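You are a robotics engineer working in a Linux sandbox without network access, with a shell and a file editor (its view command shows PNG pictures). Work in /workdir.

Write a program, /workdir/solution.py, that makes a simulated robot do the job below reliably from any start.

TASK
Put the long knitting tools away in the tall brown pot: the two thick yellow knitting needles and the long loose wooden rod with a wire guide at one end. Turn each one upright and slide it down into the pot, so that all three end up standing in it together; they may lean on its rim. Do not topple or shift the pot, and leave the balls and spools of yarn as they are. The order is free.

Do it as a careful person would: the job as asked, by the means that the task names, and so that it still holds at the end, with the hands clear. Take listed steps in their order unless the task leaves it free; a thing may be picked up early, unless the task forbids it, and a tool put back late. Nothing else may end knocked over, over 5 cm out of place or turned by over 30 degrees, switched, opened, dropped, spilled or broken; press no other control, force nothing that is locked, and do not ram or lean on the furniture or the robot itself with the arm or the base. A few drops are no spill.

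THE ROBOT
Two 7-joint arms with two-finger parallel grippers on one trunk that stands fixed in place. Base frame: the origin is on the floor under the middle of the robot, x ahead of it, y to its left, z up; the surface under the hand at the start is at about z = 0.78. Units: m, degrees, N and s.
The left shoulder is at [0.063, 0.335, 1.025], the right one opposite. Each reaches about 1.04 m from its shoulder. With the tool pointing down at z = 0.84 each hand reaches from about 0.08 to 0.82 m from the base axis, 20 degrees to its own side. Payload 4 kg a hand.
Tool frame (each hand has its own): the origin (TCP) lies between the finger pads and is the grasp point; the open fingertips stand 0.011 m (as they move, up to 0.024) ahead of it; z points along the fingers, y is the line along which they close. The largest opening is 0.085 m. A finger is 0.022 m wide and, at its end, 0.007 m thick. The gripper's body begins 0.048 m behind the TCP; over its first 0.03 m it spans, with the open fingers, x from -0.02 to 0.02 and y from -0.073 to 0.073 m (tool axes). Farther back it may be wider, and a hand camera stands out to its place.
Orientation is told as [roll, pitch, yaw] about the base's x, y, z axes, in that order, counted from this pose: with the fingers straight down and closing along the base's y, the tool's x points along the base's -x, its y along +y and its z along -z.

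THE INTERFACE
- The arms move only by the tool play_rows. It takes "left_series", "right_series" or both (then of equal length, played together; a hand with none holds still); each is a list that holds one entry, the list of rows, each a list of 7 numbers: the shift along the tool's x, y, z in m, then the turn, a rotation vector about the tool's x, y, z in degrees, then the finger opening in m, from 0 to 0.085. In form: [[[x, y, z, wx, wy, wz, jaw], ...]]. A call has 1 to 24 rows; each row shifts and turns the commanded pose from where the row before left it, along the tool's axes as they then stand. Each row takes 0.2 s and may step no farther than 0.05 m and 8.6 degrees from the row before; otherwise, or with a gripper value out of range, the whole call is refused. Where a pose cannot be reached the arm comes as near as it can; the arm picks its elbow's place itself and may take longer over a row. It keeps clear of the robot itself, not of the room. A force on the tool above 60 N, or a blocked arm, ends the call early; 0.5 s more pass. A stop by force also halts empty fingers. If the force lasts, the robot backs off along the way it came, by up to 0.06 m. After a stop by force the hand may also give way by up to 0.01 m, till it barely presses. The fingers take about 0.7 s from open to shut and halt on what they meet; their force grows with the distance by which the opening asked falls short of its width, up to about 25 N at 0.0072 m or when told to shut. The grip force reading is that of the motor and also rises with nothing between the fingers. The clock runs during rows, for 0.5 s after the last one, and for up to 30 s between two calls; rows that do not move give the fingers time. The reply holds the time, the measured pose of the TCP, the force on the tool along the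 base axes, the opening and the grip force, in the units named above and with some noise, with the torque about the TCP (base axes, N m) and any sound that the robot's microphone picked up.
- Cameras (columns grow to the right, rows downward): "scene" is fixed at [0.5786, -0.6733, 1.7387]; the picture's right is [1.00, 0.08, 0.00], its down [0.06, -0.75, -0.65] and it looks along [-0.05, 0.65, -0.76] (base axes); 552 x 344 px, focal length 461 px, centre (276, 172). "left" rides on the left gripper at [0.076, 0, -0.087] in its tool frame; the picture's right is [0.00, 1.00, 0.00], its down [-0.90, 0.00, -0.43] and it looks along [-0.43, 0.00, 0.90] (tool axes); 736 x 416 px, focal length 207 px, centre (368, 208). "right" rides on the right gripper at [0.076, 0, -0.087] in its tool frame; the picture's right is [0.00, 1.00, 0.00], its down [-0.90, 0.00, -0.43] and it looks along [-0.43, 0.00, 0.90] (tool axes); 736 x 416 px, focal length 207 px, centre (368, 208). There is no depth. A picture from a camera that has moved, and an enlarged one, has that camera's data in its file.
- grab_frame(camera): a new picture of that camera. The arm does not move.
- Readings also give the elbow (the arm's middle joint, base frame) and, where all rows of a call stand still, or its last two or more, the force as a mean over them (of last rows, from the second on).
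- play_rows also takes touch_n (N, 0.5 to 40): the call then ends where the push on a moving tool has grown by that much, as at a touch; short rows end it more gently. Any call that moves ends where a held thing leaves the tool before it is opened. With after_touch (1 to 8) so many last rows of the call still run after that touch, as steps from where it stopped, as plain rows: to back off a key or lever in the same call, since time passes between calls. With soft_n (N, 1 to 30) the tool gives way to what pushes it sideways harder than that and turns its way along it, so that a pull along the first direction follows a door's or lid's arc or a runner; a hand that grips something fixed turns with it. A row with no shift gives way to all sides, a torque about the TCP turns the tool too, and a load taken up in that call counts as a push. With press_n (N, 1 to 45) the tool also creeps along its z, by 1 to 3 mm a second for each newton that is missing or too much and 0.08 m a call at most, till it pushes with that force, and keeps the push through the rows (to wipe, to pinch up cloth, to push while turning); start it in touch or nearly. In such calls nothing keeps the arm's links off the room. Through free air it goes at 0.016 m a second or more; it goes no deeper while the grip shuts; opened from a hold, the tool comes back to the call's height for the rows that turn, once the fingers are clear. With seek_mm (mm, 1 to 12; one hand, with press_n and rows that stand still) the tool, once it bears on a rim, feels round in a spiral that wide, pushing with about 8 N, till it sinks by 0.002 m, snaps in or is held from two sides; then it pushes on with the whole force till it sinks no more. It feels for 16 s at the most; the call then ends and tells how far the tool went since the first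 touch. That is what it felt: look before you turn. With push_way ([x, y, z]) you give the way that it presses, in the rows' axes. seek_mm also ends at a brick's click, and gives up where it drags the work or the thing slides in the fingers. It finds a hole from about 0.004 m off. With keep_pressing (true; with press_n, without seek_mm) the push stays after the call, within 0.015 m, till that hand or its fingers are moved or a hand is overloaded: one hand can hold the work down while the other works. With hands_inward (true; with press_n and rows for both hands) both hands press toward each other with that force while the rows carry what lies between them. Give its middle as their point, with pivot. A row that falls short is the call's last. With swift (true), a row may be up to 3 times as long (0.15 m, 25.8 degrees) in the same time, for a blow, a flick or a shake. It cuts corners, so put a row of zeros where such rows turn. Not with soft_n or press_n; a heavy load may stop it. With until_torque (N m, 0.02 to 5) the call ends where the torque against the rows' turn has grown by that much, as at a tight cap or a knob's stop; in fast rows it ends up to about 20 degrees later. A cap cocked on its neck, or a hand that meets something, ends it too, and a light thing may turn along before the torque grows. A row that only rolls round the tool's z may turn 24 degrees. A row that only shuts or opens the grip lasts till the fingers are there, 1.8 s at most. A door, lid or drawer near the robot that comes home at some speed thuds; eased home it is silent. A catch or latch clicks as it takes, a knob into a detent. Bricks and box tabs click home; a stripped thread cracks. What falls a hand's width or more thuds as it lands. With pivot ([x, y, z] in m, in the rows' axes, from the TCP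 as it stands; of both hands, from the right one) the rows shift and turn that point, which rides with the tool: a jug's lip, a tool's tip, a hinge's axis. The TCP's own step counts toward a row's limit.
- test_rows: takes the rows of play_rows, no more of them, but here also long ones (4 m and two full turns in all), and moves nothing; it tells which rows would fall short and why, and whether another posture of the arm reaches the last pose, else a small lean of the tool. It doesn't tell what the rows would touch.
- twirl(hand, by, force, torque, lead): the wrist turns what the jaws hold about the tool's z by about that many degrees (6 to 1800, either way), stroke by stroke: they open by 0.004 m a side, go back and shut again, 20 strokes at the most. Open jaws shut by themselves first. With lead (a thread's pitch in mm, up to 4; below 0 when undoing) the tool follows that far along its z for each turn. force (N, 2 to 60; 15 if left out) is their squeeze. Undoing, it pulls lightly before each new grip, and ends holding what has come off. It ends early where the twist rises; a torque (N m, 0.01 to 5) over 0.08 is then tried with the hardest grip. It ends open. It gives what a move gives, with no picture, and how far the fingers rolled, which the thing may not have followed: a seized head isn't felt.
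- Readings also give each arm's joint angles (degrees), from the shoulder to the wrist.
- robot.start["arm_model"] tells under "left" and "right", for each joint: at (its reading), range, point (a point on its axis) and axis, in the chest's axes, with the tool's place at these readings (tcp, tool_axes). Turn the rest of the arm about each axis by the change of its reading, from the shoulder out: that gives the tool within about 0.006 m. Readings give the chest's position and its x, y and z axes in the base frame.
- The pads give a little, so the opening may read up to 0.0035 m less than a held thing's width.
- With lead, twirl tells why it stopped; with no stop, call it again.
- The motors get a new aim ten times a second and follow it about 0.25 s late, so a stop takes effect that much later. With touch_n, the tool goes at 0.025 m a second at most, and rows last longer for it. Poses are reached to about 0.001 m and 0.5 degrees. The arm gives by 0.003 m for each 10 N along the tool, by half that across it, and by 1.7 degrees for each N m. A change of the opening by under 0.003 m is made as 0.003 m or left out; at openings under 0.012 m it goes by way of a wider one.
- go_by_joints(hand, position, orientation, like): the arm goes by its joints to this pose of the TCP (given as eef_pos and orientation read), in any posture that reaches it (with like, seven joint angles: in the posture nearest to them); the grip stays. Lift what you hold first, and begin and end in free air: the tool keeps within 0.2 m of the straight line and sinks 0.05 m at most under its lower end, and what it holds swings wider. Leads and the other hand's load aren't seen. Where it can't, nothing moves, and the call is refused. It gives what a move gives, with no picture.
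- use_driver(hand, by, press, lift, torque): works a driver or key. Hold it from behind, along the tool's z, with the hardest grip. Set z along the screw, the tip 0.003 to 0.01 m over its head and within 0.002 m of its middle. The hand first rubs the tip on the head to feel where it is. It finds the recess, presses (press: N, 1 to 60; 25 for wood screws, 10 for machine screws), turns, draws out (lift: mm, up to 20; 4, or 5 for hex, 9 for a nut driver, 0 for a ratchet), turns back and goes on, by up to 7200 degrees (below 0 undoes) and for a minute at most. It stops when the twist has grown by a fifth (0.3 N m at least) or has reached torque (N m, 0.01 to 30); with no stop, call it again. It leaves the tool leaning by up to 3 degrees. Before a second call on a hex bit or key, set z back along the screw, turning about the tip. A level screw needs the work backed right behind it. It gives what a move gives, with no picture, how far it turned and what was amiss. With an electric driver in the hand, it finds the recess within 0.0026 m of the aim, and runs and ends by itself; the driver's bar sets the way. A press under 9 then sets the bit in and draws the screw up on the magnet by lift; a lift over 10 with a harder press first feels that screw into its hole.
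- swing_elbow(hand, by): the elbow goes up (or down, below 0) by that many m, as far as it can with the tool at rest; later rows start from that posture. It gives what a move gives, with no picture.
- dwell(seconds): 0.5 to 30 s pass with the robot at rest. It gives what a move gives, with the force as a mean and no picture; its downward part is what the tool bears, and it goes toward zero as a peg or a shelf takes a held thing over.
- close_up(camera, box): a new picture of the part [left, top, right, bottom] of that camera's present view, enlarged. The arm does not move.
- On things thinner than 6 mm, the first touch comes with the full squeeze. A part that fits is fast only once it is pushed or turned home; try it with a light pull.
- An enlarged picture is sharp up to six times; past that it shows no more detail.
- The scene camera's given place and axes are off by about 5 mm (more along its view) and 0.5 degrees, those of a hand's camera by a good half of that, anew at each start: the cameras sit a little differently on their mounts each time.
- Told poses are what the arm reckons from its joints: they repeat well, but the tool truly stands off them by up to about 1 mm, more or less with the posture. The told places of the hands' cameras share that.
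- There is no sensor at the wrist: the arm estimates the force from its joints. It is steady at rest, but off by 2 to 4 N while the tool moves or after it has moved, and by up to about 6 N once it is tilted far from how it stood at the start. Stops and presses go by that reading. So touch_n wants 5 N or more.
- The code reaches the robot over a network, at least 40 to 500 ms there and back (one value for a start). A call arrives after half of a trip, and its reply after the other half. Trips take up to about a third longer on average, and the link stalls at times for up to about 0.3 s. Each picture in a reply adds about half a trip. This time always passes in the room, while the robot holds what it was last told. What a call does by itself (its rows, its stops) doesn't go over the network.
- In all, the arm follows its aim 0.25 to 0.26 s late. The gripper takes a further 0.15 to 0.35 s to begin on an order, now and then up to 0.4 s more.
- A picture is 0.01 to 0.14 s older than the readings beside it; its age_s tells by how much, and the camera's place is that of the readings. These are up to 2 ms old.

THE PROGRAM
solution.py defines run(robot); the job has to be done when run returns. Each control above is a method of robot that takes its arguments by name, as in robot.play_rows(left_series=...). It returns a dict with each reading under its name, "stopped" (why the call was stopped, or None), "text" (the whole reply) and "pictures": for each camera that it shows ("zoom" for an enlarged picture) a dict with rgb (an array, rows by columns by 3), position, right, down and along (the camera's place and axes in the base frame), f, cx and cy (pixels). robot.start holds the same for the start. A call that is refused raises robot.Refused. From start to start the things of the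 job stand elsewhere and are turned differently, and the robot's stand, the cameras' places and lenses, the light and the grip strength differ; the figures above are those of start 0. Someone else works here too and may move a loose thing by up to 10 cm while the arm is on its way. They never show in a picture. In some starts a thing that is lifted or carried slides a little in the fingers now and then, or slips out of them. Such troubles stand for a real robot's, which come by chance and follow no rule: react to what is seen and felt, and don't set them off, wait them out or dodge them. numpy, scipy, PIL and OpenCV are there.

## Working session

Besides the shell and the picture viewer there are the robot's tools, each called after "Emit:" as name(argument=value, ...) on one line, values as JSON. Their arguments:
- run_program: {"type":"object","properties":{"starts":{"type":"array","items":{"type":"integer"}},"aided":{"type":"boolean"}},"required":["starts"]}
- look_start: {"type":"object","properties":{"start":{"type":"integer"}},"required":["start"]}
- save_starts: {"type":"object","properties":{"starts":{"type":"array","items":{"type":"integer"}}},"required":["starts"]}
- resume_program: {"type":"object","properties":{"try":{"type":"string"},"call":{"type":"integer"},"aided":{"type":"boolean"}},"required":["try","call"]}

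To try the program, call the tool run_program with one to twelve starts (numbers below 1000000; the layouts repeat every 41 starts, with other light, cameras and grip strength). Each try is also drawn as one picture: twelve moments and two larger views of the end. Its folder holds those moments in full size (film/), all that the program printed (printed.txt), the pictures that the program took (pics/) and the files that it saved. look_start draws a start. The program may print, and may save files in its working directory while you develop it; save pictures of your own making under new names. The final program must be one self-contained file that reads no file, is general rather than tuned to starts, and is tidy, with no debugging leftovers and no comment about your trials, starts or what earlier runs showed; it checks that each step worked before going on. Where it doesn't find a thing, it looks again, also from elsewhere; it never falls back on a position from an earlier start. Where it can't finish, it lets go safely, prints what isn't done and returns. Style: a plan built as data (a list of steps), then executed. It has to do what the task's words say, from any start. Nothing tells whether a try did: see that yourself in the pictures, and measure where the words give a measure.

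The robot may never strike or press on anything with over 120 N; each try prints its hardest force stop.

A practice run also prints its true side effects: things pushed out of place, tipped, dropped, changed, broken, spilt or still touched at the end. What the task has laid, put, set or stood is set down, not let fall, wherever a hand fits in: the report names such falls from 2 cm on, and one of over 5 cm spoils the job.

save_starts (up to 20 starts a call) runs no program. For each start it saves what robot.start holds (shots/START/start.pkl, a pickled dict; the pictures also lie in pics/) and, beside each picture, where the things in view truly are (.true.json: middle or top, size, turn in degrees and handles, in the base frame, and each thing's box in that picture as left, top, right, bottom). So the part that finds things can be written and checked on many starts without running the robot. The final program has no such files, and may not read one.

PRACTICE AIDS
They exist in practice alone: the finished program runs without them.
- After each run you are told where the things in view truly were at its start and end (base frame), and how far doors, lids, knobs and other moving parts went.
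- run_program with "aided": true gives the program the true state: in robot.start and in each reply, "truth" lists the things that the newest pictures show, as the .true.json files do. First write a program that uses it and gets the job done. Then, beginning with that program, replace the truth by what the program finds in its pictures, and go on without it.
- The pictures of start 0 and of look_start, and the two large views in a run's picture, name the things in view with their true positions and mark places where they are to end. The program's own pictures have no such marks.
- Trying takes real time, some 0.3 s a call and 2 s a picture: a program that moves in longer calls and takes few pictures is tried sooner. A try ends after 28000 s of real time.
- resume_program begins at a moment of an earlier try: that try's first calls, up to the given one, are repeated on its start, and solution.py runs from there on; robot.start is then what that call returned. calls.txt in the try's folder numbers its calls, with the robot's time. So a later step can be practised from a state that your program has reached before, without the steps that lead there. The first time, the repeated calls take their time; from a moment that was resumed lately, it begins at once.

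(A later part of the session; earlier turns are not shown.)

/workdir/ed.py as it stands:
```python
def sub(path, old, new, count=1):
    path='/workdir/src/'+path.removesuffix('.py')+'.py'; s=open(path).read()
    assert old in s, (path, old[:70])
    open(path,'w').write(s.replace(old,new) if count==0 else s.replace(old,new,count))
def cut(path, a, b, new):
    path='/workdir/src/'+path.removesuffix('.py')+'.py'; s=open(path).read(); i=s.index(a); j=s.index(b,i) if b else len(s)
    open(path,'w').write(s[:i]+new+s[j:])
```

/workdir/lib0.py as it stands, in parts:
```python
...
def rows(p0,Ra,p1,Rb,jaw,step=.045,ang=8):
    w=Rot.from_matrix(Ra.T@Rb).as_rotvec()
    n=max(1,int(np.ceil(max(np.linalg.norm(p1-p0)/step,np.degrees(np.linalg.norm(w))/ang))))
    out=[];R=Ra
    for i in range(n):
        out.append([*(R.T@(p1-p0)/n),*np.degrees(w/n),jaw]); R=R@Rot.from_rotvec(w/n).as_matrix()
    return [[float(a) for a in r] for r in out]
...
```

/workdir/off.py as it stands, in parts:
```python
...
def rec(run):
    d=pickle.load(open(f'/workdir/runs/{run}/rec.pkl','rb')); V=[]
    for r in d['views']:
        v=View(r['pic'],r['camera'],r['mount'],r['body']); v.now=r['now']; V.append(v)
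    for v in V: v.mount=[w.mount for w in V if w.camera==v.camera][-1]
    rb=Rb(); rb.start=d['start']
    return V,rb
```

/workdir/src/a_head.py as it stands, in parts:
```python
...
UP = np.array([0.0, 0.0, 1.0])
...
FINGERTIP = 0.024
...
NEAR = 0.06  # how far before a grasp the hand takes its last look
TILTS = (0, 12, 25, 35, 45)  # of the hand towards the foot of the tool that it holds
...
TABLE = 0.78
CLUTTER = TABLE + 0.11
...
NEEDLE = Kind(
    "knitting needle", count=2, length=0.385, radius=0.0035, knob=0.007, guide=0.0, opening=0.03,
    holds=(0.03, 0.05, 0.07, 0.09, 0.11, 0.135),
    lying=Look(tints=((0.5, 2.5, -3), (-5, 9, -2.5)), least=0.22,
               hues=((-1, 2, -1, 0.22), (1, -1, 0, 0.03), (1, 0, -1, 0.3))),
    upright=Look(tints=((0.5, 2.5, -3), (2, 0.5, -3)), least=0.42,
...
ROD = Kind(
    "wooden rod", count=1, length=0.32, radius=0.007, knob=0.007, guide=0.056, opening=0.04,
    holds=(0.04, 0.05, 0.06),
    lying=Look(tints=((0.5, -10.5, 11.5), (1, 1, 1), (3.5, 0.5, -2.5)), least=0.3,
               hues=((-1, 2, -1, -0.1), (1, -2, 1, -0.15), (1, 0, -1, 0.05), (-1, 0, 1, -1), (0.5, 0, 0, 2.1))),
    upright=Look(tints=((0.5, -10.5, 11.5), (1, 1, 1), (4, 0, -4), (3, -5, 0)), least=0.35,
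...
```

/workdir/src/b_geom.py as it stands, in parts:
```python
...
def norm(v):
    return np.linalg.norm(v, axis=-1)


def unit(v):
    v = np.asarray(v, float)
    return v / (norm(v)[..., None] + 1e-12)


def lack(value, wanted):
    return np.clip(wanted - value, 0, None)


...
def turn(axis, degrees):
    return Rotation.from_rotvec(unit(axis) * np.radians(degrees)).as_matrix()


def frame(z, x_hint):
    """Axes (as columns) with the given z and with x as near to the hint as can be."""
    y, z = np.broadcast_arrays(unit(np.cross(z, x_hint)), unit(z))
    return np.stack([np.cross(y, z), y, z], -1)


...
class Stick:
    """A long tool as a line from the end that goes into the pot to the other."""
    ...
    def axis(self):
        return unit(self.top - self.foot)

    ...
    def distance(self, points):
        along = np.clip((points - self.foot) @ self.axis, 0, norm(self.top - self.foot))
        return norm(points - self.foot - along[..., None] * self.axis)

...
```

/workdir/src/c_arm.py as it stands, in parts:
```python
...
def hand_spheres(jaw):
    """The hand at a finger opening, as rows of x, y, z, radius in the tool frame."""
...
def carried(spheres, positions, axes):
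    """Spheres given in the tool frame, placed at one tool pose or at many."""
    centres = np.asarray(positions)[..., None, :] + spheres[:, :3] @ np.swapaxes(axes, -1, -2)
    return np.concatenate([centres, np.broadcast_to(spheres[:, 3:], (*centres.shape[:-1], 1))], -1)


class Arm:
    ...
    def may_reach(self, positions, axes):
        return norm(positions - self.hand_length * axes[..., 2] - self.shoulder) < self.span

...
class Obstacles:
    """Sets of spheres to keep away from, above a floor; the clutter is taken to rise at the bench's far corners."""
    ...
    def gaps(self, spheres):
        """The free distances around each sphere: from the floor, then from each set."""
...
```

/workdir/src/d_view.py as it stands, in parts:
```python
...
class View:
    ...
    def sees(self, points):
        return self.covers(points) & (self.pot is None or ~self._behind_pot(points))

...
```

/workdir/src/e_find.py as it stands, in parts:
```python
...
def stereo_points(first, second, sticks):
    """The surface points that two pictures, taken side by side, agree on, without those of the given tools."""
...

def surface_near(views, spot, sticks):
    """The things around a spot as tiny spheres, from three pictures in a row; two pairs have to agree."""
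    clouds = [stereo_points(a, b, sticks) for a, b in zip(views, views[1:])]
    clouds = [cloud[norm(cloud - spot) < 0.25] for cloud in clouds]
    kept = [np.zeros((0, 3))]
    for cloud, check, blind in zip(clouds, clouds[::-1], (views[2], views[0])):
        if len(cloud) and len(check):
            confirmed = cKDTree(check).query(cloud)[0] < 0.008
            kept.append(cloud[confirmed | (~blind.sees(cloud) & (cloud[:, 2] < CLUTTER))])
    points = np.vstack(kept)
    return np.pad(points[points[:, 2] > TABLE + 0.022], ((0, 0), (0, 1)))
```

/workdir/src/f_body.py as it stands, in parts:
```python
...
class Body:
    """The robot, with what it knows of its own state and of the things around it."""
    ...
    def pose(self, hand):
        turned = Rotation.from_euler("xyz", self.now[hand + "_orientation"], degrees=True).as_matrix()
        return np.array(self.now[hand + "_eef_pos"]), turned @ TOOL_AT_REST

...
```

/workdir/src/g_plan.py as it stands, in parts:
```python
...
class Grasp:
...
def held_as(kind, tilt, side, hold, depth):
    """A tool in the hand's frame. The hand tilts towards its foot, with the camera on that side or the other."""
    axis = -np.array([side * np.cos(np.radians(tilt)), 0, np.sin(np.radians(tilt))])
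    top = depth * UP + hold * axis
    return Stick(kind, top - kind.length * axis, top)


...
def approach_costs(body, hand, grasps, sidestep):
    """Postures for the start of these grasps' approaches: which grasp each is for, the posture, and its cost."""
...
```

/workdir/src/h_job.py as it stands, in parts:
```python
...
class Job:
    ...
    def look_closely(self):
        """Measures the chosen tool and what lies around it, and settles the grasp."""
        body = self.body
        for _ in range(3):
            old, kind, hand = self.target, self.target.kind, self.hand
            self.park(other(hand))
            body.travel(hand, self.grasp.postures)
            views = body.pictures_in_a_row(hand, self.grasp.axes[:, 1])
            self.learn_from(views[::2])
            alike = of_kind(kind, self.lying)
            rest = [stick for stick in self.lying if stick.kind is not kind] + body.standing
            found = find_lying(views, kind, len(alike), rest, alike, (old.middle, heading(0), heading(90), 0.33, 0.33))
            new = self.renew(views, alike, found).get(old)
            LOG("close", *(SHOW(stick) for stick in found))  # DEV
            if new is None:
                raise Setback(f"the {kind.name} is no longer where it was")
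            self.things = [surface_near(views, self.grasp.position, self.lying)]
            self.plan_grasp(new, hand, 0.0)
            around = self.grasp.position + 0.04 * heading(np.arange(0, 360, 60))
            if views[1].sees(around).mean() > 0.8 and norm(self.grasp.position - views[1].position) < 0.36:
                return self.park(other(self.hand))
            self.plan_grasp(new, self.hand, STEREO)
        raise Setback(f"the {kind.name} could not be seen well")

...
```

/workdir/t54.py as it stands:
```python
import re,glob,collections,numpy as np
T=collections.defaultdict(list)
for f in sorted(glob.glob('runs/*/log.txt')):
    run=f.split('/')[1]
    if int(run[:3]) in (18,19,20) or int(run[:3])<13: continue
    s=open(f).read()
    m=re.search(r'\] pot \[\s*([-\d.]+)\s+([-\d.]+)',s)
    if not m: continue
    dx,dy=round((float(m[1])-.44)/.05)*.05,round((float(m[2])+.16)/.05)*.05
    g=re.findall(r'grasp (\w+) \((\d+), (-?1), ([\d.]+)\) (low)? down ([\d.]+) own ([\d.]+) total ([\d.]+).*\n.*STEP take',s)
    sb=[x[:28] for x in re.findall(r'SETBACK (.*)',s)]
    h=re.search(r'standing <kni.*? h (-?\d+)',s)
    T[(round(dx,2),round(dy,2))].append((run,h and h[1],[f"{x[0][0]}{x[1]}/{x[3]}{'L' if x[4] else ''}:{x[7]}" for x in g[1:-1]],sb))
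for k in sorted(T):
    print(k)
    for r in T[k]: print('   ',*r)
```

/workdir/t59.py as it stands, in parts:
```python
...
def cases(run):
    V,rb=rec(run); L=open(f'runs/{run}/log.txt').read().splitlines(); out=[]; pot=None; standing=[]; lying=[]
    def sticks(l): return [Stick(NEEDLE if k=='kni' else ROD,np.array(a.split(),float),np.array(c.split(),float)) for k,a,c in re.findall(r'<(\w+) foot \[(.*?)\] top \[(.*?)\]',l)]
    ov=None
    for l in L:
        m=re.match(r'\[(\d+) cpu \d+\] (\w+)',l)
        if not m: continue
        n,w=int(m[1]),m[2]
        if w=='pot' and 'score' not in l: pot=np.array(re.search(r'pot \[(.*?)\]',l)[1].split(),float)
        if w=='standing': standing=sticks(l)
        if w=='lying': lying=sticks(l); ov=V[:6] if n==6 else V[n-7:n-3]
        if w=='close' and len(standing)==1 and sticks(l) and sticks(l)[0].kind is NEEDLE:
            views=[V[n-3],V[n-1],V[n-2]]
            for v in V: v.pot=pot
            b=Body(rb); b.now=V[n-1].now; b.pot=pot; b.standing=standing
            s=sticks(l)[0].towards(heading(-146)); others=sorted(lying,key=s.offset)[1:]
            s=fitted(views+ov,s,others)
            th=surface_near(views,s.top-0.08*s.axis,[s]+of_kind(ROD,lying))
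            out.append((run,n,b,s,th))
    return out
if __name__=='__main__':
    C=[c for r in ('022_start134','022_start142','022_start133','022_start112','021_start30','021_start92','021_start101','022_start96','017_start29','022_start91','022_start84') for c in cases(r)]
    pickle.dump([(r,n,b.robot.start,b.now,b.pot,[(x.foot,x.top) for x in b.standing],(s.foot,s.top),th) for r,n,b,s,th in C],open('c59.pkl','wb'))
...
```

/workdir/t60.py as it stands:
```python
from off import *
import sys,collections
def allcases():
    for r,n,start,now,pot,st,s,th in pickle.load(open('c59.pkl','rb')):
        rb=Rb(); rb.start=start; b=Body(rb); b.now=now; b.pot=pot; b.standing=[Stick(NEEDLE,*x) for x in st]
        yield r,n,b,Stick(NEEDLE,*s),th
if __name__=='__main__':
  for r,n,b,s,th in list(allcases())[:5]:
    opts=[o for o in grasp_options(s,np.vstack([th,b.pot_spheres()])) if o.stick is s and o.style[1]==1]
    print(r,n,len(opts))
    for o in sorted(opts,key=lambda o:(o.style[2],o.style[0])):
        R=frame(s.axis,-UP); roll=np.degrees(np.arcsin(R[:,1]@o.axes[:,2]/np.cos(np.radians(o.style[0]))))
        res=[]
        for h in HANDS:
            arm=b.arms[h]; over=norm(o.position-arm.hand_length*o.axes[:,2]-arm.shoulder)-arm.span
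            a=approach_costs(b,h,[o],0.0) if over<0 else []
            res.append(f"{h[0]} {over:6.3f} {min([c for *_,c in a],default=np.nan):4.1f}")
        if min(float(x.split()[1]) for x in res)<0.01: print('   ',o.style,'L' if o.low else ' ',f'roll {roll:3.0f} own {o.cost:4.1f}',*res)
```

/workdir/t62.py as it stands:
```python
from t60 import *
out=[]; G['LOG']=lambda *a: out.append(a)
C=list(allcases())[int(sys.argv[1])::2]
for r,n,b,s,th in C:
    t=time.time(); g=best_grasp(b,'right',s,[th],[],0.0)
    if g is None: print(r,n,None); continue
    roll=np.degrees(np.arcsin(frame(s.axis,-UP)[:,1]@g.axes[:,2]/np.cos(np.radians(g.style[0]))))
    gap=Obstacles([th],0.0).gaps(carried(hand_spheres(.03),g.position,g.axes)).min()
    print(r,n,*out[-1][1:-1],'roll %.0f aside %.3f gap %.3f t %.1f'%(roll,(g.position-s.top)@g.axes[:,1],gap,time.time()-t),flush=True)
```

```bash
cd /workdir; python3 t54.py | grep "^(\|023_" | cut -c1-200; grep -v "pot score\|marks\|tight\|glance\|guesses\| pot \[" runs/023_start175/log.txt | sed -n '/cpu.*standing/,$p' | cut -c1-170 | grep -v "lying\|STEP choose\|STEP look" | head -62
```

```text
(0.0, -0.1)
    023_start132 -2 ['r35/0.07:1.99'] []
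(0.0, -0.05)
(0.0, 0.0)
(0.0, 0.05)
    023_start143 -19 ['r25/0.135:1.95'] []
(0.05, -0.1)
    023_start133 2 ['r25/0.135:3.38'] []
    023_start153 4 ['r25/0.135:3.15'] []
    023_start174 4 ['r35/0.135:2.78'] []
(0.05, -0.05)
    023_start152 2 ['r25/0.135:2.32'] []
(0.05, 0.0)
    023_start124 -3 ['r25/0.135:2.2'] []
    023_start137 -18 ['r35/0.135:1.92'] []
(0.1, 0.05)
    023_start183 -15 ['r25/0.07L:4.55'] []
(0.1, 0.1)
    023_start175 -20 ['r25/0.05L:4.4', 'r0/0.03L:6.23', 'l25/0.11L:4.95'] ['the knitting needle slipped ', 'no grasp on the knitting nee', 'the right hand met something', 'no grasp on the knitting nee
[19 cpu 33] standing <kni foot [ 0.525 -0.052  0.797] top [ 0.625 -0.089  1.166] h -20 el 74> [1, 0]
[19 cpu 40] grasp right (25, 1, 0.05) low down 0.69 own 3.82 total 4.28 [  9.0831  50.1067  12.7543  58.696  -59.535   61.4933  54.8383]
[22 cpu 43] close <kni foot [ 0.785 -0.01   0.791] top [1.092 0.195 0.894] h 34 el 15>
[22 cpu 49] grasp right (25, 1, 0.05) low down 0.69 own 4.35 total 4.4 [  7.4828  51.3659   8.9731  59.4181 -57.6778  58.8395  55.8189]
[22 cpu 49] STEP take 167.6
[23 cpu 49] recheck 0.85 [-0. -0. -0.] [-0.0006  0.0007  0.0004]
[23 cpu 49] stopped right 186.3 stopped in row 14 (right hand): the force on the tool changed by as much as was asked; the commanded pose now lies on the row's line, as f
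[23 cpu 49] left -0.0009 [-0.0061 -0.0095  0.0059] 0.02777098578404574
[23 cpu 49] width 0.0066
[23 cpu 49] STEP lift 189.0
[23 cpu 49] STEP carry 192.7
[23 cpu 50] stopped right 198.9 stopped (right hand): the held thing left the tool; the commanded pose is now the measured one [-1.3, -0.7, 0.4]
[23 cpu 50] SETBACK the knitting needle slipped out of the right hand
[30 cpu 56] standing <kni foot [ 0.521 -0.047  0.78 ] top [ 0.621 -0.088  1.148] h -22 el 74> [1, 0]
[30 cpu 59] grasp right (0, 1, 0.07) low down 0.91 own 3.74 total 4.16 [  0.1325  42.1987  -7.5922  61.7056  -1.0241  53.0276 108.2202]
[33 cpu 59] close <kni foot [ 0.848 -0.3    0.805] top [0.703 0.055 0.794] h 112 el -2>
[33 cpu 62] grasp left (25, 1, 0.11) low down 0.89 own 5.76 total 6.25 [ 14.6059  50.8901  -4.7933  52.1693 -19.1793  61.0045  57.8755]
[33 cpu 64] grasp left (25, 1, 0.11) low down 0.89 own 4.76 total 6.02 [ 14.6059  50.8901  -4.7933  52.1693 -19.1793  61.0045  57.8755]
[36 cpu 64] close <kni foot [0.7   0.063 0.793] top [ 0.843 -0.293  0.804] h -68 el 2>
[36 cpu 68] grasp right (0, 1, 0.03) low down 0.91 own 4.32 total 4.52 [ -3.0225  43.5541  -7.5624  62.9303  -1.6959  50.5691 111.8184]
[36 cpu 70] grasp right (0, 1, 0.03) low down 0.91 own 3.32 total 3.51 [ -2.8851  42.7395  -7.4279  60.6523  -1.766   53.6392 111.6197]
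[39 cpu 70] close <kni foot [ 0.85  -0.304  0.804] top [0.704 0.051 0.794] h 112 el -2>
[39 cpu 73] SETBACK no grasp on the knitting needle was found
[46 cpu 77] standing <kni foot [ 0.527 -0.053  0.8  ] top [ 0.627 -0.088  1.169] h -19 el 74> [1, 0]
[46 cpu 80] grasp right (0, 1, 0.07) low down 0.91 own 3.28 total 3.64 [  0.5218  41.0129  -7.3578  63.9518  -0.4449  51.7386 107.4431]
[49 cpu 80] close <kni foot [ 0.848 -0.302  0.805] top [0.703 0.053 0.794] h 112 el -2>
[49 cpu 84] grasp right (0, 1, 0.03) low down 0.91 own 6.16 total 6.23 [ -4.2789  43.4969  -7.6647  63.0527  -2.3335  50.6998 113.1544]
[49 cpu 84] STEP take 375.7
[50 cpu 84] recheck 0.79 [ 0.0004 -0.0031 -0.0003] [ 0.0012 -0.0027  0.0002]
[50 cpu 84] stopped right 389.1 stopped in row 15 (right hand): the force on the tool changed by as much as was asked; the commanded pose now lies on the row's line, as f
[50 cpu 84] left 0.0001 [-0.0047 -0.0015  0.0071] 0.02969829188067173
[50 cpu 84] SETBACK the right hand met something near the knitting needle
[57 cpu 88] standing <kni foot [ 0.528 -0.052  0.8  ] top [ 0.626 -0.088  1.169] h -20 el 74> [1, 0]
[57 cpu 91] grasp right (0, 1, 0.07) low down 0.91 own 3.69 total 4.02 [  0.5409  41.8634  -7.3225  62.3204  -1.0436  52.6773 107.9826]
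[60 cpu 91] close <kni foot [ 0.847 -0.297  0.805] top [0.701 0.058 0.794] h 112 el -2>
[60 cpu 94] SETBACK no grasp on the knitting needle was found
[67 cpu 97] standing <kni foot [ 0.524 -0.055  0.794] top [ 0.624 -0.086  1.164] h -18 el 74> [1, 0]
[67 cpu 100] grasp right (0, 1, 0.07) low down 0.91 own 5.27 total 5.66 [  0.2873  42.0201  -7.5831  62.0476  -1.0008  52.8556 107.945 ]
[70 cpu 100] close <kni foot [ 0.849 -0.304  0.805] top [0.704 0.052 0.795] h 112 el -2>
[70 cpu 104] grasp left (25, 1, 0.135) low down 0.89 own 6.84 total 8.91 [ 32.2257  57.0038  41.3659  46.5283 -58.5382  74.5911  68.8717]
[70 cpu 106] grasp left (25, 1, 0.135) low down 0.89 own 5.84 total 8.85 [ 32.2257  57.0038  41.3659  46.5283 -58.5382  74.5911  68.8717]
[73 cpu 107] close <kni foot [0.7   0.062 0.794] top [ 0.844 -0.294  0.806] h -68 el 2>
[73 cpu 112] grasp left (25, 1, 0.11) low down 0.89 own 4.76 total 4.95 [ 21.5895  49.8724  13.8229  54.643  -35.9939  63.8696  66.6238]
[73 cpu 112] STEP take 541.0
[74 cpu 112] recheck 0.88 [-0.0008 -0.0003 -0.    ] [-0.0009 -0.0003 -0.    ]
[74 cpu 112] stopped left 558.9 stopped in row 17 (left hand): the force on the tool changed by as much as was asked; the commanded pose now lies on the row's line, as fa
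[74 cpu 112] left 0.0009 [-0.003   0.0022  0.0007] 0.019271962703687293
[74 cpu 112] width 0.0066
[74 cpu 112] STEP lift 561.6
[74 cpu 112] STEP carry 565.0
[74 cpu 113] STEP watch 574.6
[77 cpu 114] held <kni foot [ 0.567 -0.054  1.017] top [ 0.537 -0.061  1.4  ] h -167 el 85> [ 0.0254  0.0065 -0.0176] [-0.0062 -0.002  -0.0189]
[77 cpu 114] STEP lower 593.9
[77 cpu 116] grasp right (0, 1, 0.05) low down 1.0 own 2.86 total 3.26 [ 61.8002  34.8984   4.0021  76.928   -2.4857  68.2789 -32.7475]
[77 cpu 117] way in [-0.01   0.022  0.785] [0.006 0.018 0.98 ] [ 0.0106 -0.0042  0.98  ] room 0.008440964594123811 0.005 0.02744064303434188
[79 cpu 117] stopped left 614.1 stopped in row 13 (left hand): the force on the tool changed by as much as was asked; the commanded pose now lies on the row's line, as fa
[79 cpu 117] down [-0.0082  0.0236  0.7865]
[79 cpu 117] STEP let_go 614.1
[79 cpu 117] STEP confirm 622.6
[83 cpu 118] standing <kni foot [ 0.527 -0.05   0.797] top [ 0.627 -0.087  1.166] h -20 el 74> <kni foot [ 0.527 -0.031  0.802] top [ 0.585 -0.156  1.161] h -65 el 69> [2
[83 cpu 121] grasp right (0, 1, 0.04) low down 1.0 own 2.88 total 3.45 [ 62.1344  33.8475   3.4261  78.8295  -2.0888  67.4049 -33.637 ]
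[86 cpu 122] close <woo foot [0.292 0.11  0.789] top [0.583 0.245 0.787] h 25 el -0>
```

```bash
cd /workdir && cat > t64.py <<'EOF'
from off import *
import re
for f in sorted(glob.glob('runs/02[1-3]*/log.txt')+glob.glob('runs/017*/log.txt')):
    run=f.split('/')[1]; L=open(f).read().splitlines(); V=None
    for i,l in enumerate(L):
        m=re.match(r'\[(\d+) cpu \d+\] left (?:\S+ )?\[(.*?)\] (\S+)',l)
        if m and 'stopped' in L[i-1]:
            g=[x for x in L[:i] if '] grasp ' in x][-1]; c=[x for x in L[:i] if '] close ' in x][-1]
            if V is None: V,rb=rec(run)
            v=V[int(m[1])-1]; b=Body(rb); b.now=v.now; p,R=b.pose(v.camera)
            kind=ROD if '<woo' in c else NEEDLE
            left=np.array(m[2].split(),float); p=p+NEAR*R[:,2]+left
            t=hand_spheres(kind.opening); s=carried(t,p,R); z=s[:,2]-s[:,3]
            jaw=kind.opening; tip=FINGERTIP-0.057+np.sqrt(0.057**2-(jaw/2-0.006)**2)
            box=np.array([(x,y*(jaw/2+0.007),tip) for x in(-.011,.011) for y in (-1,1)])@R.T+p
            if kind is ROD and run[:3]!='023': continue
            print(run,kind.name[:3],re.search(r'grasp (.*?) down',g)[1],'Rz',R[2],'left z %.4f sphere %.4f (z %.3f) box %.4f dist %.4f'%(left[2],z.min(),t[z.argmin(),2],box[:,2].min(),float(m[3])),L[i+1].split('] ')[1][:20])
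EOF
python3 t64.py
```

```text
021_start30 kni right (25, 1, 0.05) low Rz [ 0.613 -0.391 -0.686] left z 0.0060 sphere 0.7922 (z 0.019) box 0.7912 dist 0.0282 SETBACK the right ha
021_start30 kni right (25, 1, 0.09)  Rz [ 0.555 -0.568 -0.607] left z 0.0044 sphere 0.7979 (z 0.019) box 0.7971 dist 0.0178 width 0.0067
022_start133 kni right (12, 1, 0.03) low Rz [ 0.466 -0.197 -0.862] left z 0.0068 sphere 0.7924 (z 0.019) box 0.7917 dist 0.0286 SETBACK the right ha
022_start134 kni right (12, 1, 0.03) low Rz [ 0.454 -0.202 -0.868] left z 0.0054 sphere 0.7933 (z 0.019) box 0.7926 dist 0.0276 width 0.0
022_start134 kni right (35, 1, 0.09)  Rz [ 0.719 -0.395 -0.571] left z 0.0012 sphere 0.7950 (z 0.019) box 0.7940 dist 0.0128 width 0.0068
022_start142 kni right (12, 1, 0.03) low Rz [ 0.456 -0.202 -0.867] left z 0.0035 sphere 0.7925 (z 0.019) box 0.7918 dist 0.0251 width 0.0067
023_start124 woo right (0, 1, 0.04) low Rz [ 0.014  0.    -1.   ] left z -0.0048 sphere 0.7795 (z 0.018) box 0.7804 dist 0.0137 width 0.0127
023_start132 kni right (35, 1, 0.07)  Rz [ 0.717 -0.397 -0.573] left z 0.0042 sphere 0.7927 (z 0.019) box 0.7917 dist 0.0169 width 0.0069
023_start132 woo left (0, -1, 0.04) low Rz [-0.003 -0.003 -1.   ] left z -0.0024 sphere 0.7789 (z 0.018) box 0.7799 dist 0.0161 width 0.0127
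023_start133 woo right (0, 1, 0.05) low Rz [ 0.016  0.002 -1.   ] left z -0.0064 sphere 0.7792 (z 0.018) box 0.7801 dist 0.0121 width 0.0129
023_start137 woo left (0, 1, 0.04) low Rz [ 0.007 -0.    -1.   ] left z -0.0036 sphere 0.7791 (z 0.018) box 0.7801 dist 0.0149 width 0.0131
023_start143 woo left (0, 1, 0.04) low Rz [ 0.003 -0.002 -1.   ] left z -0.0021 sphere 0.7780 (z 0.018) box 0.7790 dist 0.0164 width 0.0127
023_start152 woo left (0, 1, 0.04) low Rz [ 0.007 -0.002 -1.   ] left z -0.0050 sphere 0.7794 (z 0.018) box 0.7803 dist 0.0135 width 0.0128
023_start153 woo right (0, 1, 0.05) low Rz [ 0.005 -0.002 -1.   ] left z -0.0040 sphere 0.7788 (z 0.018) box 0.7797 dist 0.0145 width 0.0128
023_start174 woo right (0, 1, 0.05) low Rz [ 0.002 -0.002 -1.   ] left z -0.0040 sphere 0.7787 (z 0.018) box 0.7797 dist 0.0145 width 0.0127
023_start175 kni right (25, 1, 0.05) low Rz [ 0.602 -0.396 -0.694] left z 0.0059 sphere 0.7921 (z 0.019) box 0.7911 dist 0.0278 width 0.0066
023_start175 kni right (0, 1, 0.03) low Rz [-0.033  0.408 -0.912] left z 0.0071 sphere 0.7974 (z 0.019) box 0.7978 dist 0.0297 SETBACK the right ha
023_start175 kni left (25, 1, 0.11) low Rz [ 0.452 -0.003 -0.892] left z 0.0007 sphere 0.7900 (z 0.019) box 0.7896 dist 0.0193 width 0.0066
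023_start175 woo right (0, 1, 0.04)  Rz [-0.014  0.003 -1.   ] left z 0.0019 sphere 0.7792 (z 0.018) box 0.7801 dist 0.0150 width 0.0129
023_start183 kni right (25, 1, 0.07) low Rz [ 0.613 -0.393 -0.686] left z -0.0010 sphere 0.7930 (z 0.019) box 0.7920 dist 0.0220 width 0.0072
023_start183 woo left (0, 1, 0.05) low Rz [ 0.01   0.002 -1.   ] left z -0.0040 sphere 0.7790 (z 0.018) box 0.7800 dist 0.0145 width 0.0127
```

```bash
cd /workdir && cat > t65.py <<'EOF'
from off import *
import re,sys
for f in (sorted(glob.glob('runs/02[23]*/log.txt')))[int(sys.argv[1])::2]:
    run=f.split('/')[1]; L=open(f).read().splitlines(); V,rb=rec(run); row=[]
    for l in L:
        m=re.match(r'\[(\d+) cpu \d+\] close <(\w+) foot \[(.*?)\] top \[(.*?)\][^<]*$',l)
        if not m: continue
        n=int(m[1]); s=Stick(NEEDLE if m[2]=='kni' else ROD,np.array(m[3].split(),float),np.array(m[4].split(),float))
        views=[V[n-3],V[n-1],V[n-2]]
        spot=min((s.foot,s.top),key=lambda p:p[2] if s.kind is NEEDLE else p[0])
        P=np.vstack([stereo_points(a,b,[s]) for a,b in zip(views,views[1:])])
        P=P[(s.distance(P)<0.05)&(norm(P-spot)<0.15)&(P[:,2]<TABLE+0.022)]
        row.append(f"{m[2]} {spot[2]:.3f} n={len(P)} "+(str(np.round(np.percentile(P[:,2],(25,50,75)),3)) if len(P) else ''))
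    print(run,' | '.join(row[:4]))
EOF
python3 t65.py 0 > o55a.txt 2>&1 & python3 t65.py 1 > o55b.txt 2>&1; wait; cat o55a.txt o55b.txt
```

```text
Traceback (most recent call last):
  File "/workdir/t65.py", line 8, in <module>
    n=int(m[1]); s=Stick(NEEDLE if m[2]=='kni' else ROD,np.array(m[3].split(),float),np.array(m[4].split(),float))
                                                                                     ~~~~~~~~^^^^^^^^^^^^^^^^^^^^
ValueError: could not convert string to float: '0.868]'
Traceback (most recent call last):
  File "/workdir/t65.py", line 8, in <module>
    n=int(m[1]); s=Stick(NEEDLE if m[2]=='kni' else ROD,np.array(m[3].split(),float),np.array(m[4].split(),float))
                                                                                     ~~~~~~~~^^^^^^^^^^^^^^^^^^^^
ValueError: could not convert string to float: '0.866]'
```

```bash
cd /workdir && sed -i 's/foot \\\[(.\*?)\\\] top \\\[(.\*?)\\\]/foot \\[([^]]*)\\] top \\[([^]]*)\\]/' t65.py && python3 t65.py 0 > o55a.txt 2>&1 & cd /workdir; sleep 1; python3 t65.py 1 > o55b.txt 2>&1; wait; cat o55a.txt o55b.txt
```

```text
022_start102 kni 0.800 n=2598 [0.79  0.792 0.794] | woo 0.786 n=3389 [0.78  0.781 0.784]
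022_start112 kni 0.789 n=3543 [0.789 0.79  0.792] | woo 0.788 n=3640 [0.78  0.782 0.785]
022_start134 kni 0.787 n=3450 [0.79  0.793 0.794] | kni 0.790 n=3187 [0.79  0.792 0.794] | kni 0.795 n=2181 [0.788 0.791 0.793] | woo 0.786 n=3006 [0.781 0.783 0.785]
022_start84 kni 0.795 n=2410 [0.793 0.794 0.796] | woo 0.784 n=2694 [0.779 0.782 0.785]
022_start94 kni 0.795 n=2781 [0.79  0.791 0.793] | woo 0.784 n=3107 [0.78  0.784 0.787]
023_start124 kni 0.788 n=3310 [0.788 0.79  0.791] | woo 0.787 n=2979 [0.78  0.782 0.785]
023_start133 kni 0.786 n=3660 [0.789 0.791 0.793] | woo 0.788 n=3295 [0.781 0.783 0.785]
023_start143 kni 0.795 n=2799 [0.79  0.791 0.793] | woo 0.787 n=3971 [0.779 0.782 0.785]
023_start153 kni 0.791 n=3488 [0.791 0.793 0.795] | woo 0.787 n=3390 [0.781 0.782 0.785]
023_start175 kni 0.791 n=3439 [0.787 0.79  0.792] | kni 0.794 n=349 [0.779 0.781 0.784] | kni 0.793 n=3961 [0.783 0.789 0.791] | kni 0.794 n=0 
022_start111 kni 0.794 n=3190 [0.788 0.79  0.791] | woo 0.791 n=3312 [0.781 0.783 0.785]
022_start133 kni 0.785 n=3336 [0.788 0.79  0.792] | kni 0.788 n=2565 [0.788 0.79  0.792]
022_start142 kni 0.790 n=3482 [0.789 0.791 0.793] | woo 0.788 n=3169 [0.781 0.783 0.786]
022_start91 kni 0.795 n=2854 [0.789 0.791 0.792] | woo 0.790 n=2497 [0.781 0.784 0.786]
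022_start96 kni 0.792 n=3278 [0.788 0.79  0.792] | woo 0.787 n=3361 [0.78  0.782 0.784]
023_start132 kni 0.792 n=2717 [0.79  0.791 0.793] | woo 0.787 n=2534 [0.781 0.782 0.784]
023_start137 kni 0.795 n=2615 [0.789 0.791 0.793] | woo 0.789 n=3212 [0.781 0.782 0.785]
023_start152 kni 0.798 n=2985 [0.79  0.791 0.793] | woo 0.786 n=3478 [0.78  0.782 0.785]
023_start174 kni 0.792 n=3276 [0.788 0.79  0.793] | woo 0.793 n=3369 [0.78  0.782 0.785]
023_start183 kni 0.791 n=3328 [0.789 0.79  0.792] | woo 0.789 n=2732 [0.779 0.782 0.785]
```

```bash
cd /workdir && cat > e_k.py <<'EOF'
from ed import *
cut('e_find', 'def surface_near(', None, '''def surface_near(views, spot, sticks):
    """Points of the surfaces around a spot, from three pictures in a row; two pairs have to agree."""
    clouds = [stereo_points(a, b, sticks) for a, b in zip(views, views[1:])]
    clouds = [cloud[norm(cloud - spot) < 0.25] for cloud in clouds]
    kept = [np.zeros((0, 3))]
    for cloud, check, blind in zip(clouds, clouds[::-1], (views[2], views[0])):
        if len(cloud) and len(check):
            confirmed = cKDTree(check).query(cloud)[0] < 0.008
            kept.append(cloud[confirmed | (~blind.sees(cloud) & (cloud[:, 2] < CLUTTER))])
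    return np.vstack(kept)


def rested(stick, ground):
    """The tool, with an end that seems sunk into the ground raised onto it."""
    def rest(end):
        heights = ground[norm(ground - end) < 0.04, 2]
        return end + UP * (min(lack(end[2], np.median(heights) + stick.kind.radius), 0.008) if len(heights) > 100 else 0)

    return Stick(stick.kind, rest(stick.foot), rest(stick.top))


''')
sub('e_find', '''        return end + UP * (min(lack(end[2], np.median(heights) + stick.kind.radius), 0.008) if len(heights) > 100 else 0)
''', '''        sunk = lack(end[2], np.median(heights) + stick.kind.radius) if len(heights) > 100 else 0.0
        return end + min(sunk, 0.008) * UP
''')
sub('h_job', '''            self.things = [surface_near(views, self.grasp.position, self.lying)]
''', '''            surface = surface_near(views, self.grasp.position, self.lying)
            raised = surface[:, 2] > TABLE + 0.022
            self.things = [np.pad(surface[raised], ((0, 0), (0, 1)))]
            self.lying[self.lying.index(new)] = new = rested(new, surface[~raised])
''')
EOF
python3 e_k.py && python3 - <<'EOF'
s=open('t59.py').read()
s=s.replace("            out.append((run,n,b,s,th))","            up=th[:,2]>TABLE+0.022; s=rested(s,th[~up]); th=np.pad(th[up],((0,0),(0,1)))\n            if abs(s.axis[2])>.1: out.append((run,n,b,s,th))")
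s=s.replace("'022_start91','022_start84')","'022_start91','022_start84','023_start175','023_start183','023_start133','023_start153','023_start174','023_start132')")
open('t59.py','w').write(s)
EOF
python3 t59.py | awk '{print $1,$2,$3,$4,$5,$6}' | paste - - ; python3 t62.py 0 > o55a.txt 2>&1 & python3 t62.py 1 > o55b.txt 2>&1; wait; cat o55a.txt o55b.txt
```

```text
022_start134 22 [ 0.682 -0.111 0.796]	022_start134 33 [ 0.689 -0.105 0.795]
022_start134 43 [ 0.683 -0.107 0.795]	022_start142 22 [ 0.681 -0.106 0.794]
022_start133 22 [ 0.679 -0.105 0.794]	022_start133 33 [ 0.683 -0.104 0.794]
022_start112 29 [ 0.681 -0.105 0.794]	021_start30 22 [ 0.681 -0.108 0.794]
021_start30 33 [ 0.68 -0.107 0.796]	021_start92 22 [ 0.678 -0.11 0.793]
021_start92 32 [ 0.677 -0.108 0.794]	021_start101 22 [ 0.691 -0.1 0.797]
022_start96 22 [ 0.681 -0.108 0.794]	017_start29 22 [ 0.68 -0.108 0.794]
022_start91 22 [ 0.689 -0.102 0.795]	022_start84 22 [ 0.694 -0.105 0.797]
023_start175 22 [ 0.684 -0.112 0.793]	023_start183 22 [ 0.682 -0.105 0.794]
023_start133 22 [ 0.678 -0.106 0.795]	023_start153 22 [ 0.684 -0.105 0.797]
023_start174 22 [ 0.686 -0.104 0.793]	023_start132 22 [ 0.682 -0.107 0.796]
022_start134 22 right (25, 1, 0.03) low down 0.75 own 4.47 total 5.36 roll -12 aside -0.006 gap 0.008 t 4.8
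022_start134 43 right (35, 1, 0.07)  down 0.58 own 1.58 total 1.92 roll -24 aside -0.000 gap 0.023 t 4.4
022_start133 22 right (25, 1, 0.135)  down 0.69 own 2.27 total 3.06 roll -24 aside 0.006 gap 0.004 t 4.2
022_start112 29 right (35, 1, 0.135)  down 0.49 own 1.91 total 2.75 roll -36 aside 0.000 gap 0.006 t 3.8
021_start30 33 right (25, 1, 0.07)  down 0.61 own 2.39 total 3.65 roll -36 aside -0.006 gap 0.011 t 4.6
021_start92 32 right (25, 1, 0.11)  down 0.6 own 2.05 total 3.8 roll -36 aside 0.000 gap 0.004 t 4.1
022_start96 22 right (35, 1, 0.135)  down 0.49 own 2.01 total 2.54 roll -36 aside -0.000 gap 0.005 t 4.2
022_start91 22 right (25, 1, 0.135)  down 0.59 own 0.98 total 1.7 roll -36 aside -0.000 gap 0.013 t 5.0
023_start175 22 right (25, 1, 0.05) low down 0.7 own 4.28 total 4.33 roll -24 aside 0.000 gap 0.006 t 5.2
023_start133 22 right (35, 1, 0.135)  down 0.49 own 2.38 total 3.47 roll -36 aside 0.006 gap 0.005 t 3.6
023_start174 22 right (35, 1, 0.135)  down 0.49 own 1.94 total 2.79 roll -36 aside 0.000 gap 0.006 t 5.2
022_start134 33 right (45, 1, 0.135)  down 0.37 own 3.13 total 4.18 roll -36 aside 0.006 gap 0.004 t 4.7
022_start142 22 right (25, 1, 0.05) low down 0.6 own 4.79 total 5.18 roll -36 aside -0.006 gap 0.005 t 3.7
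022_start133 33 right (25, 1, 0.135)  down 0.68 own 1.88 total 3.04 roll -24 aside 0.000 gap 0.004 t 4.7
021_start30 22 right (25, 1, 0.11) low down 0.6 own 3.79 total 5.16 roll -36 aside 0.000 gap 0.004 t 3.4
021_start92 22 right (25, 1, 0.11) low down 0.6 own 3.71 total 5.15 roll -36 aside -0.000 gap 0.005 t 3.3
021_start101 22 right (45, 1, 0.135)  down 0.37 own 2.31 total 3.19 roll -36 aside -0.000 gap 0.005 t 4.3
017_start29 22 right (35, 1, 0.135)  down 0.49 own 2.58 total 3.7 roll -36 aside 0.006 gap 0.006 t 3.9
022_start84 22 right (25, 1, 0.135)  down 0.6 own 0.99 total 2.48 roll -36 aside 0.000 gap 0.013 t 5.4
023_start183 22 right (25, 1, 0.07) low down 0.68 own 4.53 total 4.63 roll -24 aside 0.006 gap 0.003 t 3.9
023_start153 22 right (25, 1, 0.135)  down 0.69 own 1.62 total 2.84 roll -24 aside 0.000 gap 0.004 t 4.1
023_start132 22 right (35, 1, 0.07)  down 0.58 own 1.59 total 2.03 roll -24 aside 0.000 gap 0.018 t 3.9
```

```bash
cd /workdir && cat > t66.py <<'EOF'
from t60 import *
for r,n,b,s,th in allcases():
    if (r[4:],n) not in (('start134',22),('start142',22),('start175',22),('start183',22),('start30',22),('start92',22)): continue
    kind=NEEDLE; around=Obstacles([th],0.0,0.016); tool=hand_spheres(kind.opening); floor=s.top[2]-kind.radius; rows=[]
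    for tilt,roll,hold in itertools.product(TILTS,(0,-12,-24,-36),kind.holds):
        load=held_as(kind,tilt,1,hold,0.0)
        for sg in (1,-1):
            axes=frame(s.axis,turn(s.axis,sg*roll)@-UP)@frame(load.axis,UP).T
            if roll and axes[:,2]@unit(np.cross(UP,s.axis))>0: continue
            best=None
            for depth,aside in itertools.product((0.008,0.013,0.0165,0.02),(0,-.006,.006)):
                p=s.top-axes@load.top-depth*axes[:,2]+aside*axes[:,1]
                sp=carried(tool,p-np.multiply.outer((0,.015,.035,.06),axes[:,2]),axes)
                h=(sp[0,:,2]-tool[:,3]).min()-floor; gap=around.gaps(sp).min()
                inside=FINGERTIP-depth+min(h-0.002,0)/-axes[2,2]
                if h>-0.0005 and (best is None or min(gap+0.004,inside)>best[0]): best=(min(gap+0.004,inside),depth,aside,h,gap,inside,p)
            if best and best[0]>0.003:
                g=Grasp(s,best[-1],axes,(tilt,1,hold),False,0)
                a=approach_costs(b,'right',[g],0.0) if b.arms['right'].may_reach(g.position,axes) else []
                if a: rows.append((best[0],f"   t{tilt} r{roll} hold {hold} depth {best[1]} aside {best[2]} h {best[3]:.4f} gap {best[4]:.4f} inside {best[5]:.4f} arm {min(c for *_,c in a):.1f}"))
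            if not roll: break
    print(r,n); print('\n'.join(x for _,x in sorted(rows,reverse=True)[:6]))
EOF
python3 t66.py
```

```text
022_start134 22
   t45 r-36 hold 0.135 depth 0.0165 aside 0.006 h 0.0120 gap 0.0005 inside 0.0075 arm 0.8
   t25 r-12 hold 0.05 depth 0.0165 aside 0.006 h -0.0005 gap 0.0012 inside 0.0042 arm 0.7
   t45 r-12 hold 0.05 depth 0.02 aside -0.006 h 0.0028 gap 0.0005 inside 0.0040 arm 1.1
   t35 r-36 hold 0.11 depth 0.02 aside 0.006 h 0.0075 gap 0.0008 inside 0.0040 arm 0.8
   t25 r-24 hold 0.05 depth 0.02 aside -0.006 h 0.0020 gap 0.0012 inside 0.0040 arm 0.0
   t35 r-12 hold 0.05 depth 0.02 aside 0 h 0.0024 gap -0.0002 inside 0.0040 arm 1.0
022_start142 22
   t45 r-36 hold 0.135 depth 0.0165 aside 0.006 h 0.0128 gap 0.0031 inside 0.0075 arm 0.7
   t45 r-36 hold 0.07 depth 0.0165 aside -0.006 h 0.0026 gap 0.0020 inside 0.0075 arm 0.4
   t35 r-36 hold 0.07 depth 0.0165 aside -0.006 h 0.0028 gap 0.0016 inside 0.0075 arm 0.3
   t25 r-36 hold 0.07 depth 0.0165 aside -0.006 h 0.0032 gap 0.0015 inside 0.0075 arm 1.1
   t35 r-24 hold 0.135 depth 0.0165 aside 0.006 h 0.0168 gap 0.0004 inside 0.0075 arm 0.7
   t35 r-36 hold 0.09 depth 0.0165 aside 0.006 h 0.0012 gap 0.0003 inside 0.0059 arm 0.5
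021_start30 22
   t35 r-36 hold 0.135 depth 0.013 aside 0.006 h 0.0105 gap 0.0062 inside 0.0110 arm 1.5
   t25 r-36 hold 0.11 depth 0.0165 aside 0.006 h 0.0062 gap 0.0041 inside 0.0075 arm 1.4
   t45 r-36 hold 0.135 depth 0.0165 aside 0.006 h 0.0120 gap 0.0001 inside 0.0075 arm 1.2
   t12 r-24 hold 0.05 depth 0.0165 aside -0.006 h 0.0005 gap -0.0005 inside 0.0056 arm 1.1
021_start92 22
   t25 r-36 hold 0.11 depth 0.0165 aside 0.006 h 0.0064 gap 0.0047 inside 0.0075 arm 1.5
   t0 r0 hold 0.03 depth 0.0165 aside 0.006 h 0.0017 gap 0.0019 inside 0.0072 arm 0.6
   t45 r-36 hold 0.135 depth 0.0165 aside 0.006 h 0.0123 gap 0.0010 inside 0.0075 arm 1.4
023_start175 22
   t45 r-36 hold 0.135 depth 0.0165 aside 0.006 h 0.0115 gap 0.0019 inside 0.0075 arm 0.8
   t35 r-12 hold 0.05 depth 0.0165 aside 0 h 0.0000 gap 0.0034 inside 0.0044 arm 1.2
   t45 r-12 hold 0.05 depth 0.02 aside -0.006 h 0.0027 gap 0.0009 inside 0.0040 arm 1.2
   t35 r-36 hold 0.09 depth 0.02 aside 0 h 0.0055 gap 0.0000 inside 0.0040 arm 0.5
   t35 r-24 hold 0.135 depth 0.02 aside 0.006 h 0.0176 gap 0.0010 inside 0.0040 arm 1.6
   t25 r-12 hold 0.05 depth 0.02 aside 0 h 0.0032 gap 0.0018 inside 0.0040 arm 1.2
023_start183 22
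   t25 r-24 hold 0.07 depth 0.0165 aside 0.006 h 0.0009 gap 0.0016 inside 0.0059 arm 0.1
   t45 r-36 hold 0.135 depth 0.0165 aside 0.006 h 0.0138 gap 0.0011 inside 0.0075 arm 0.7
   t35 r-24 hold 0.135 depth 0.013 aside 0.006 h 0.0159 gap 0.0011 inside 0.0110 arm 0.6
   t25 r-12 hold 0.05 depth 0.0165 aside 0.006 h 0.0002 gap 0.0023 inside 0.0050 arm 1.4
   t35 r-36 hold 0.09 depth 0.0165 aside 0.006 h 0.0019 gap 0.0009 inside 0.0073 arm 0.5
   t35 r-24 hold 0.07 depth 0.0165 aside 0.006 h 0.0004 gap 0.0003 inside 0.0048 arm 0.2
```

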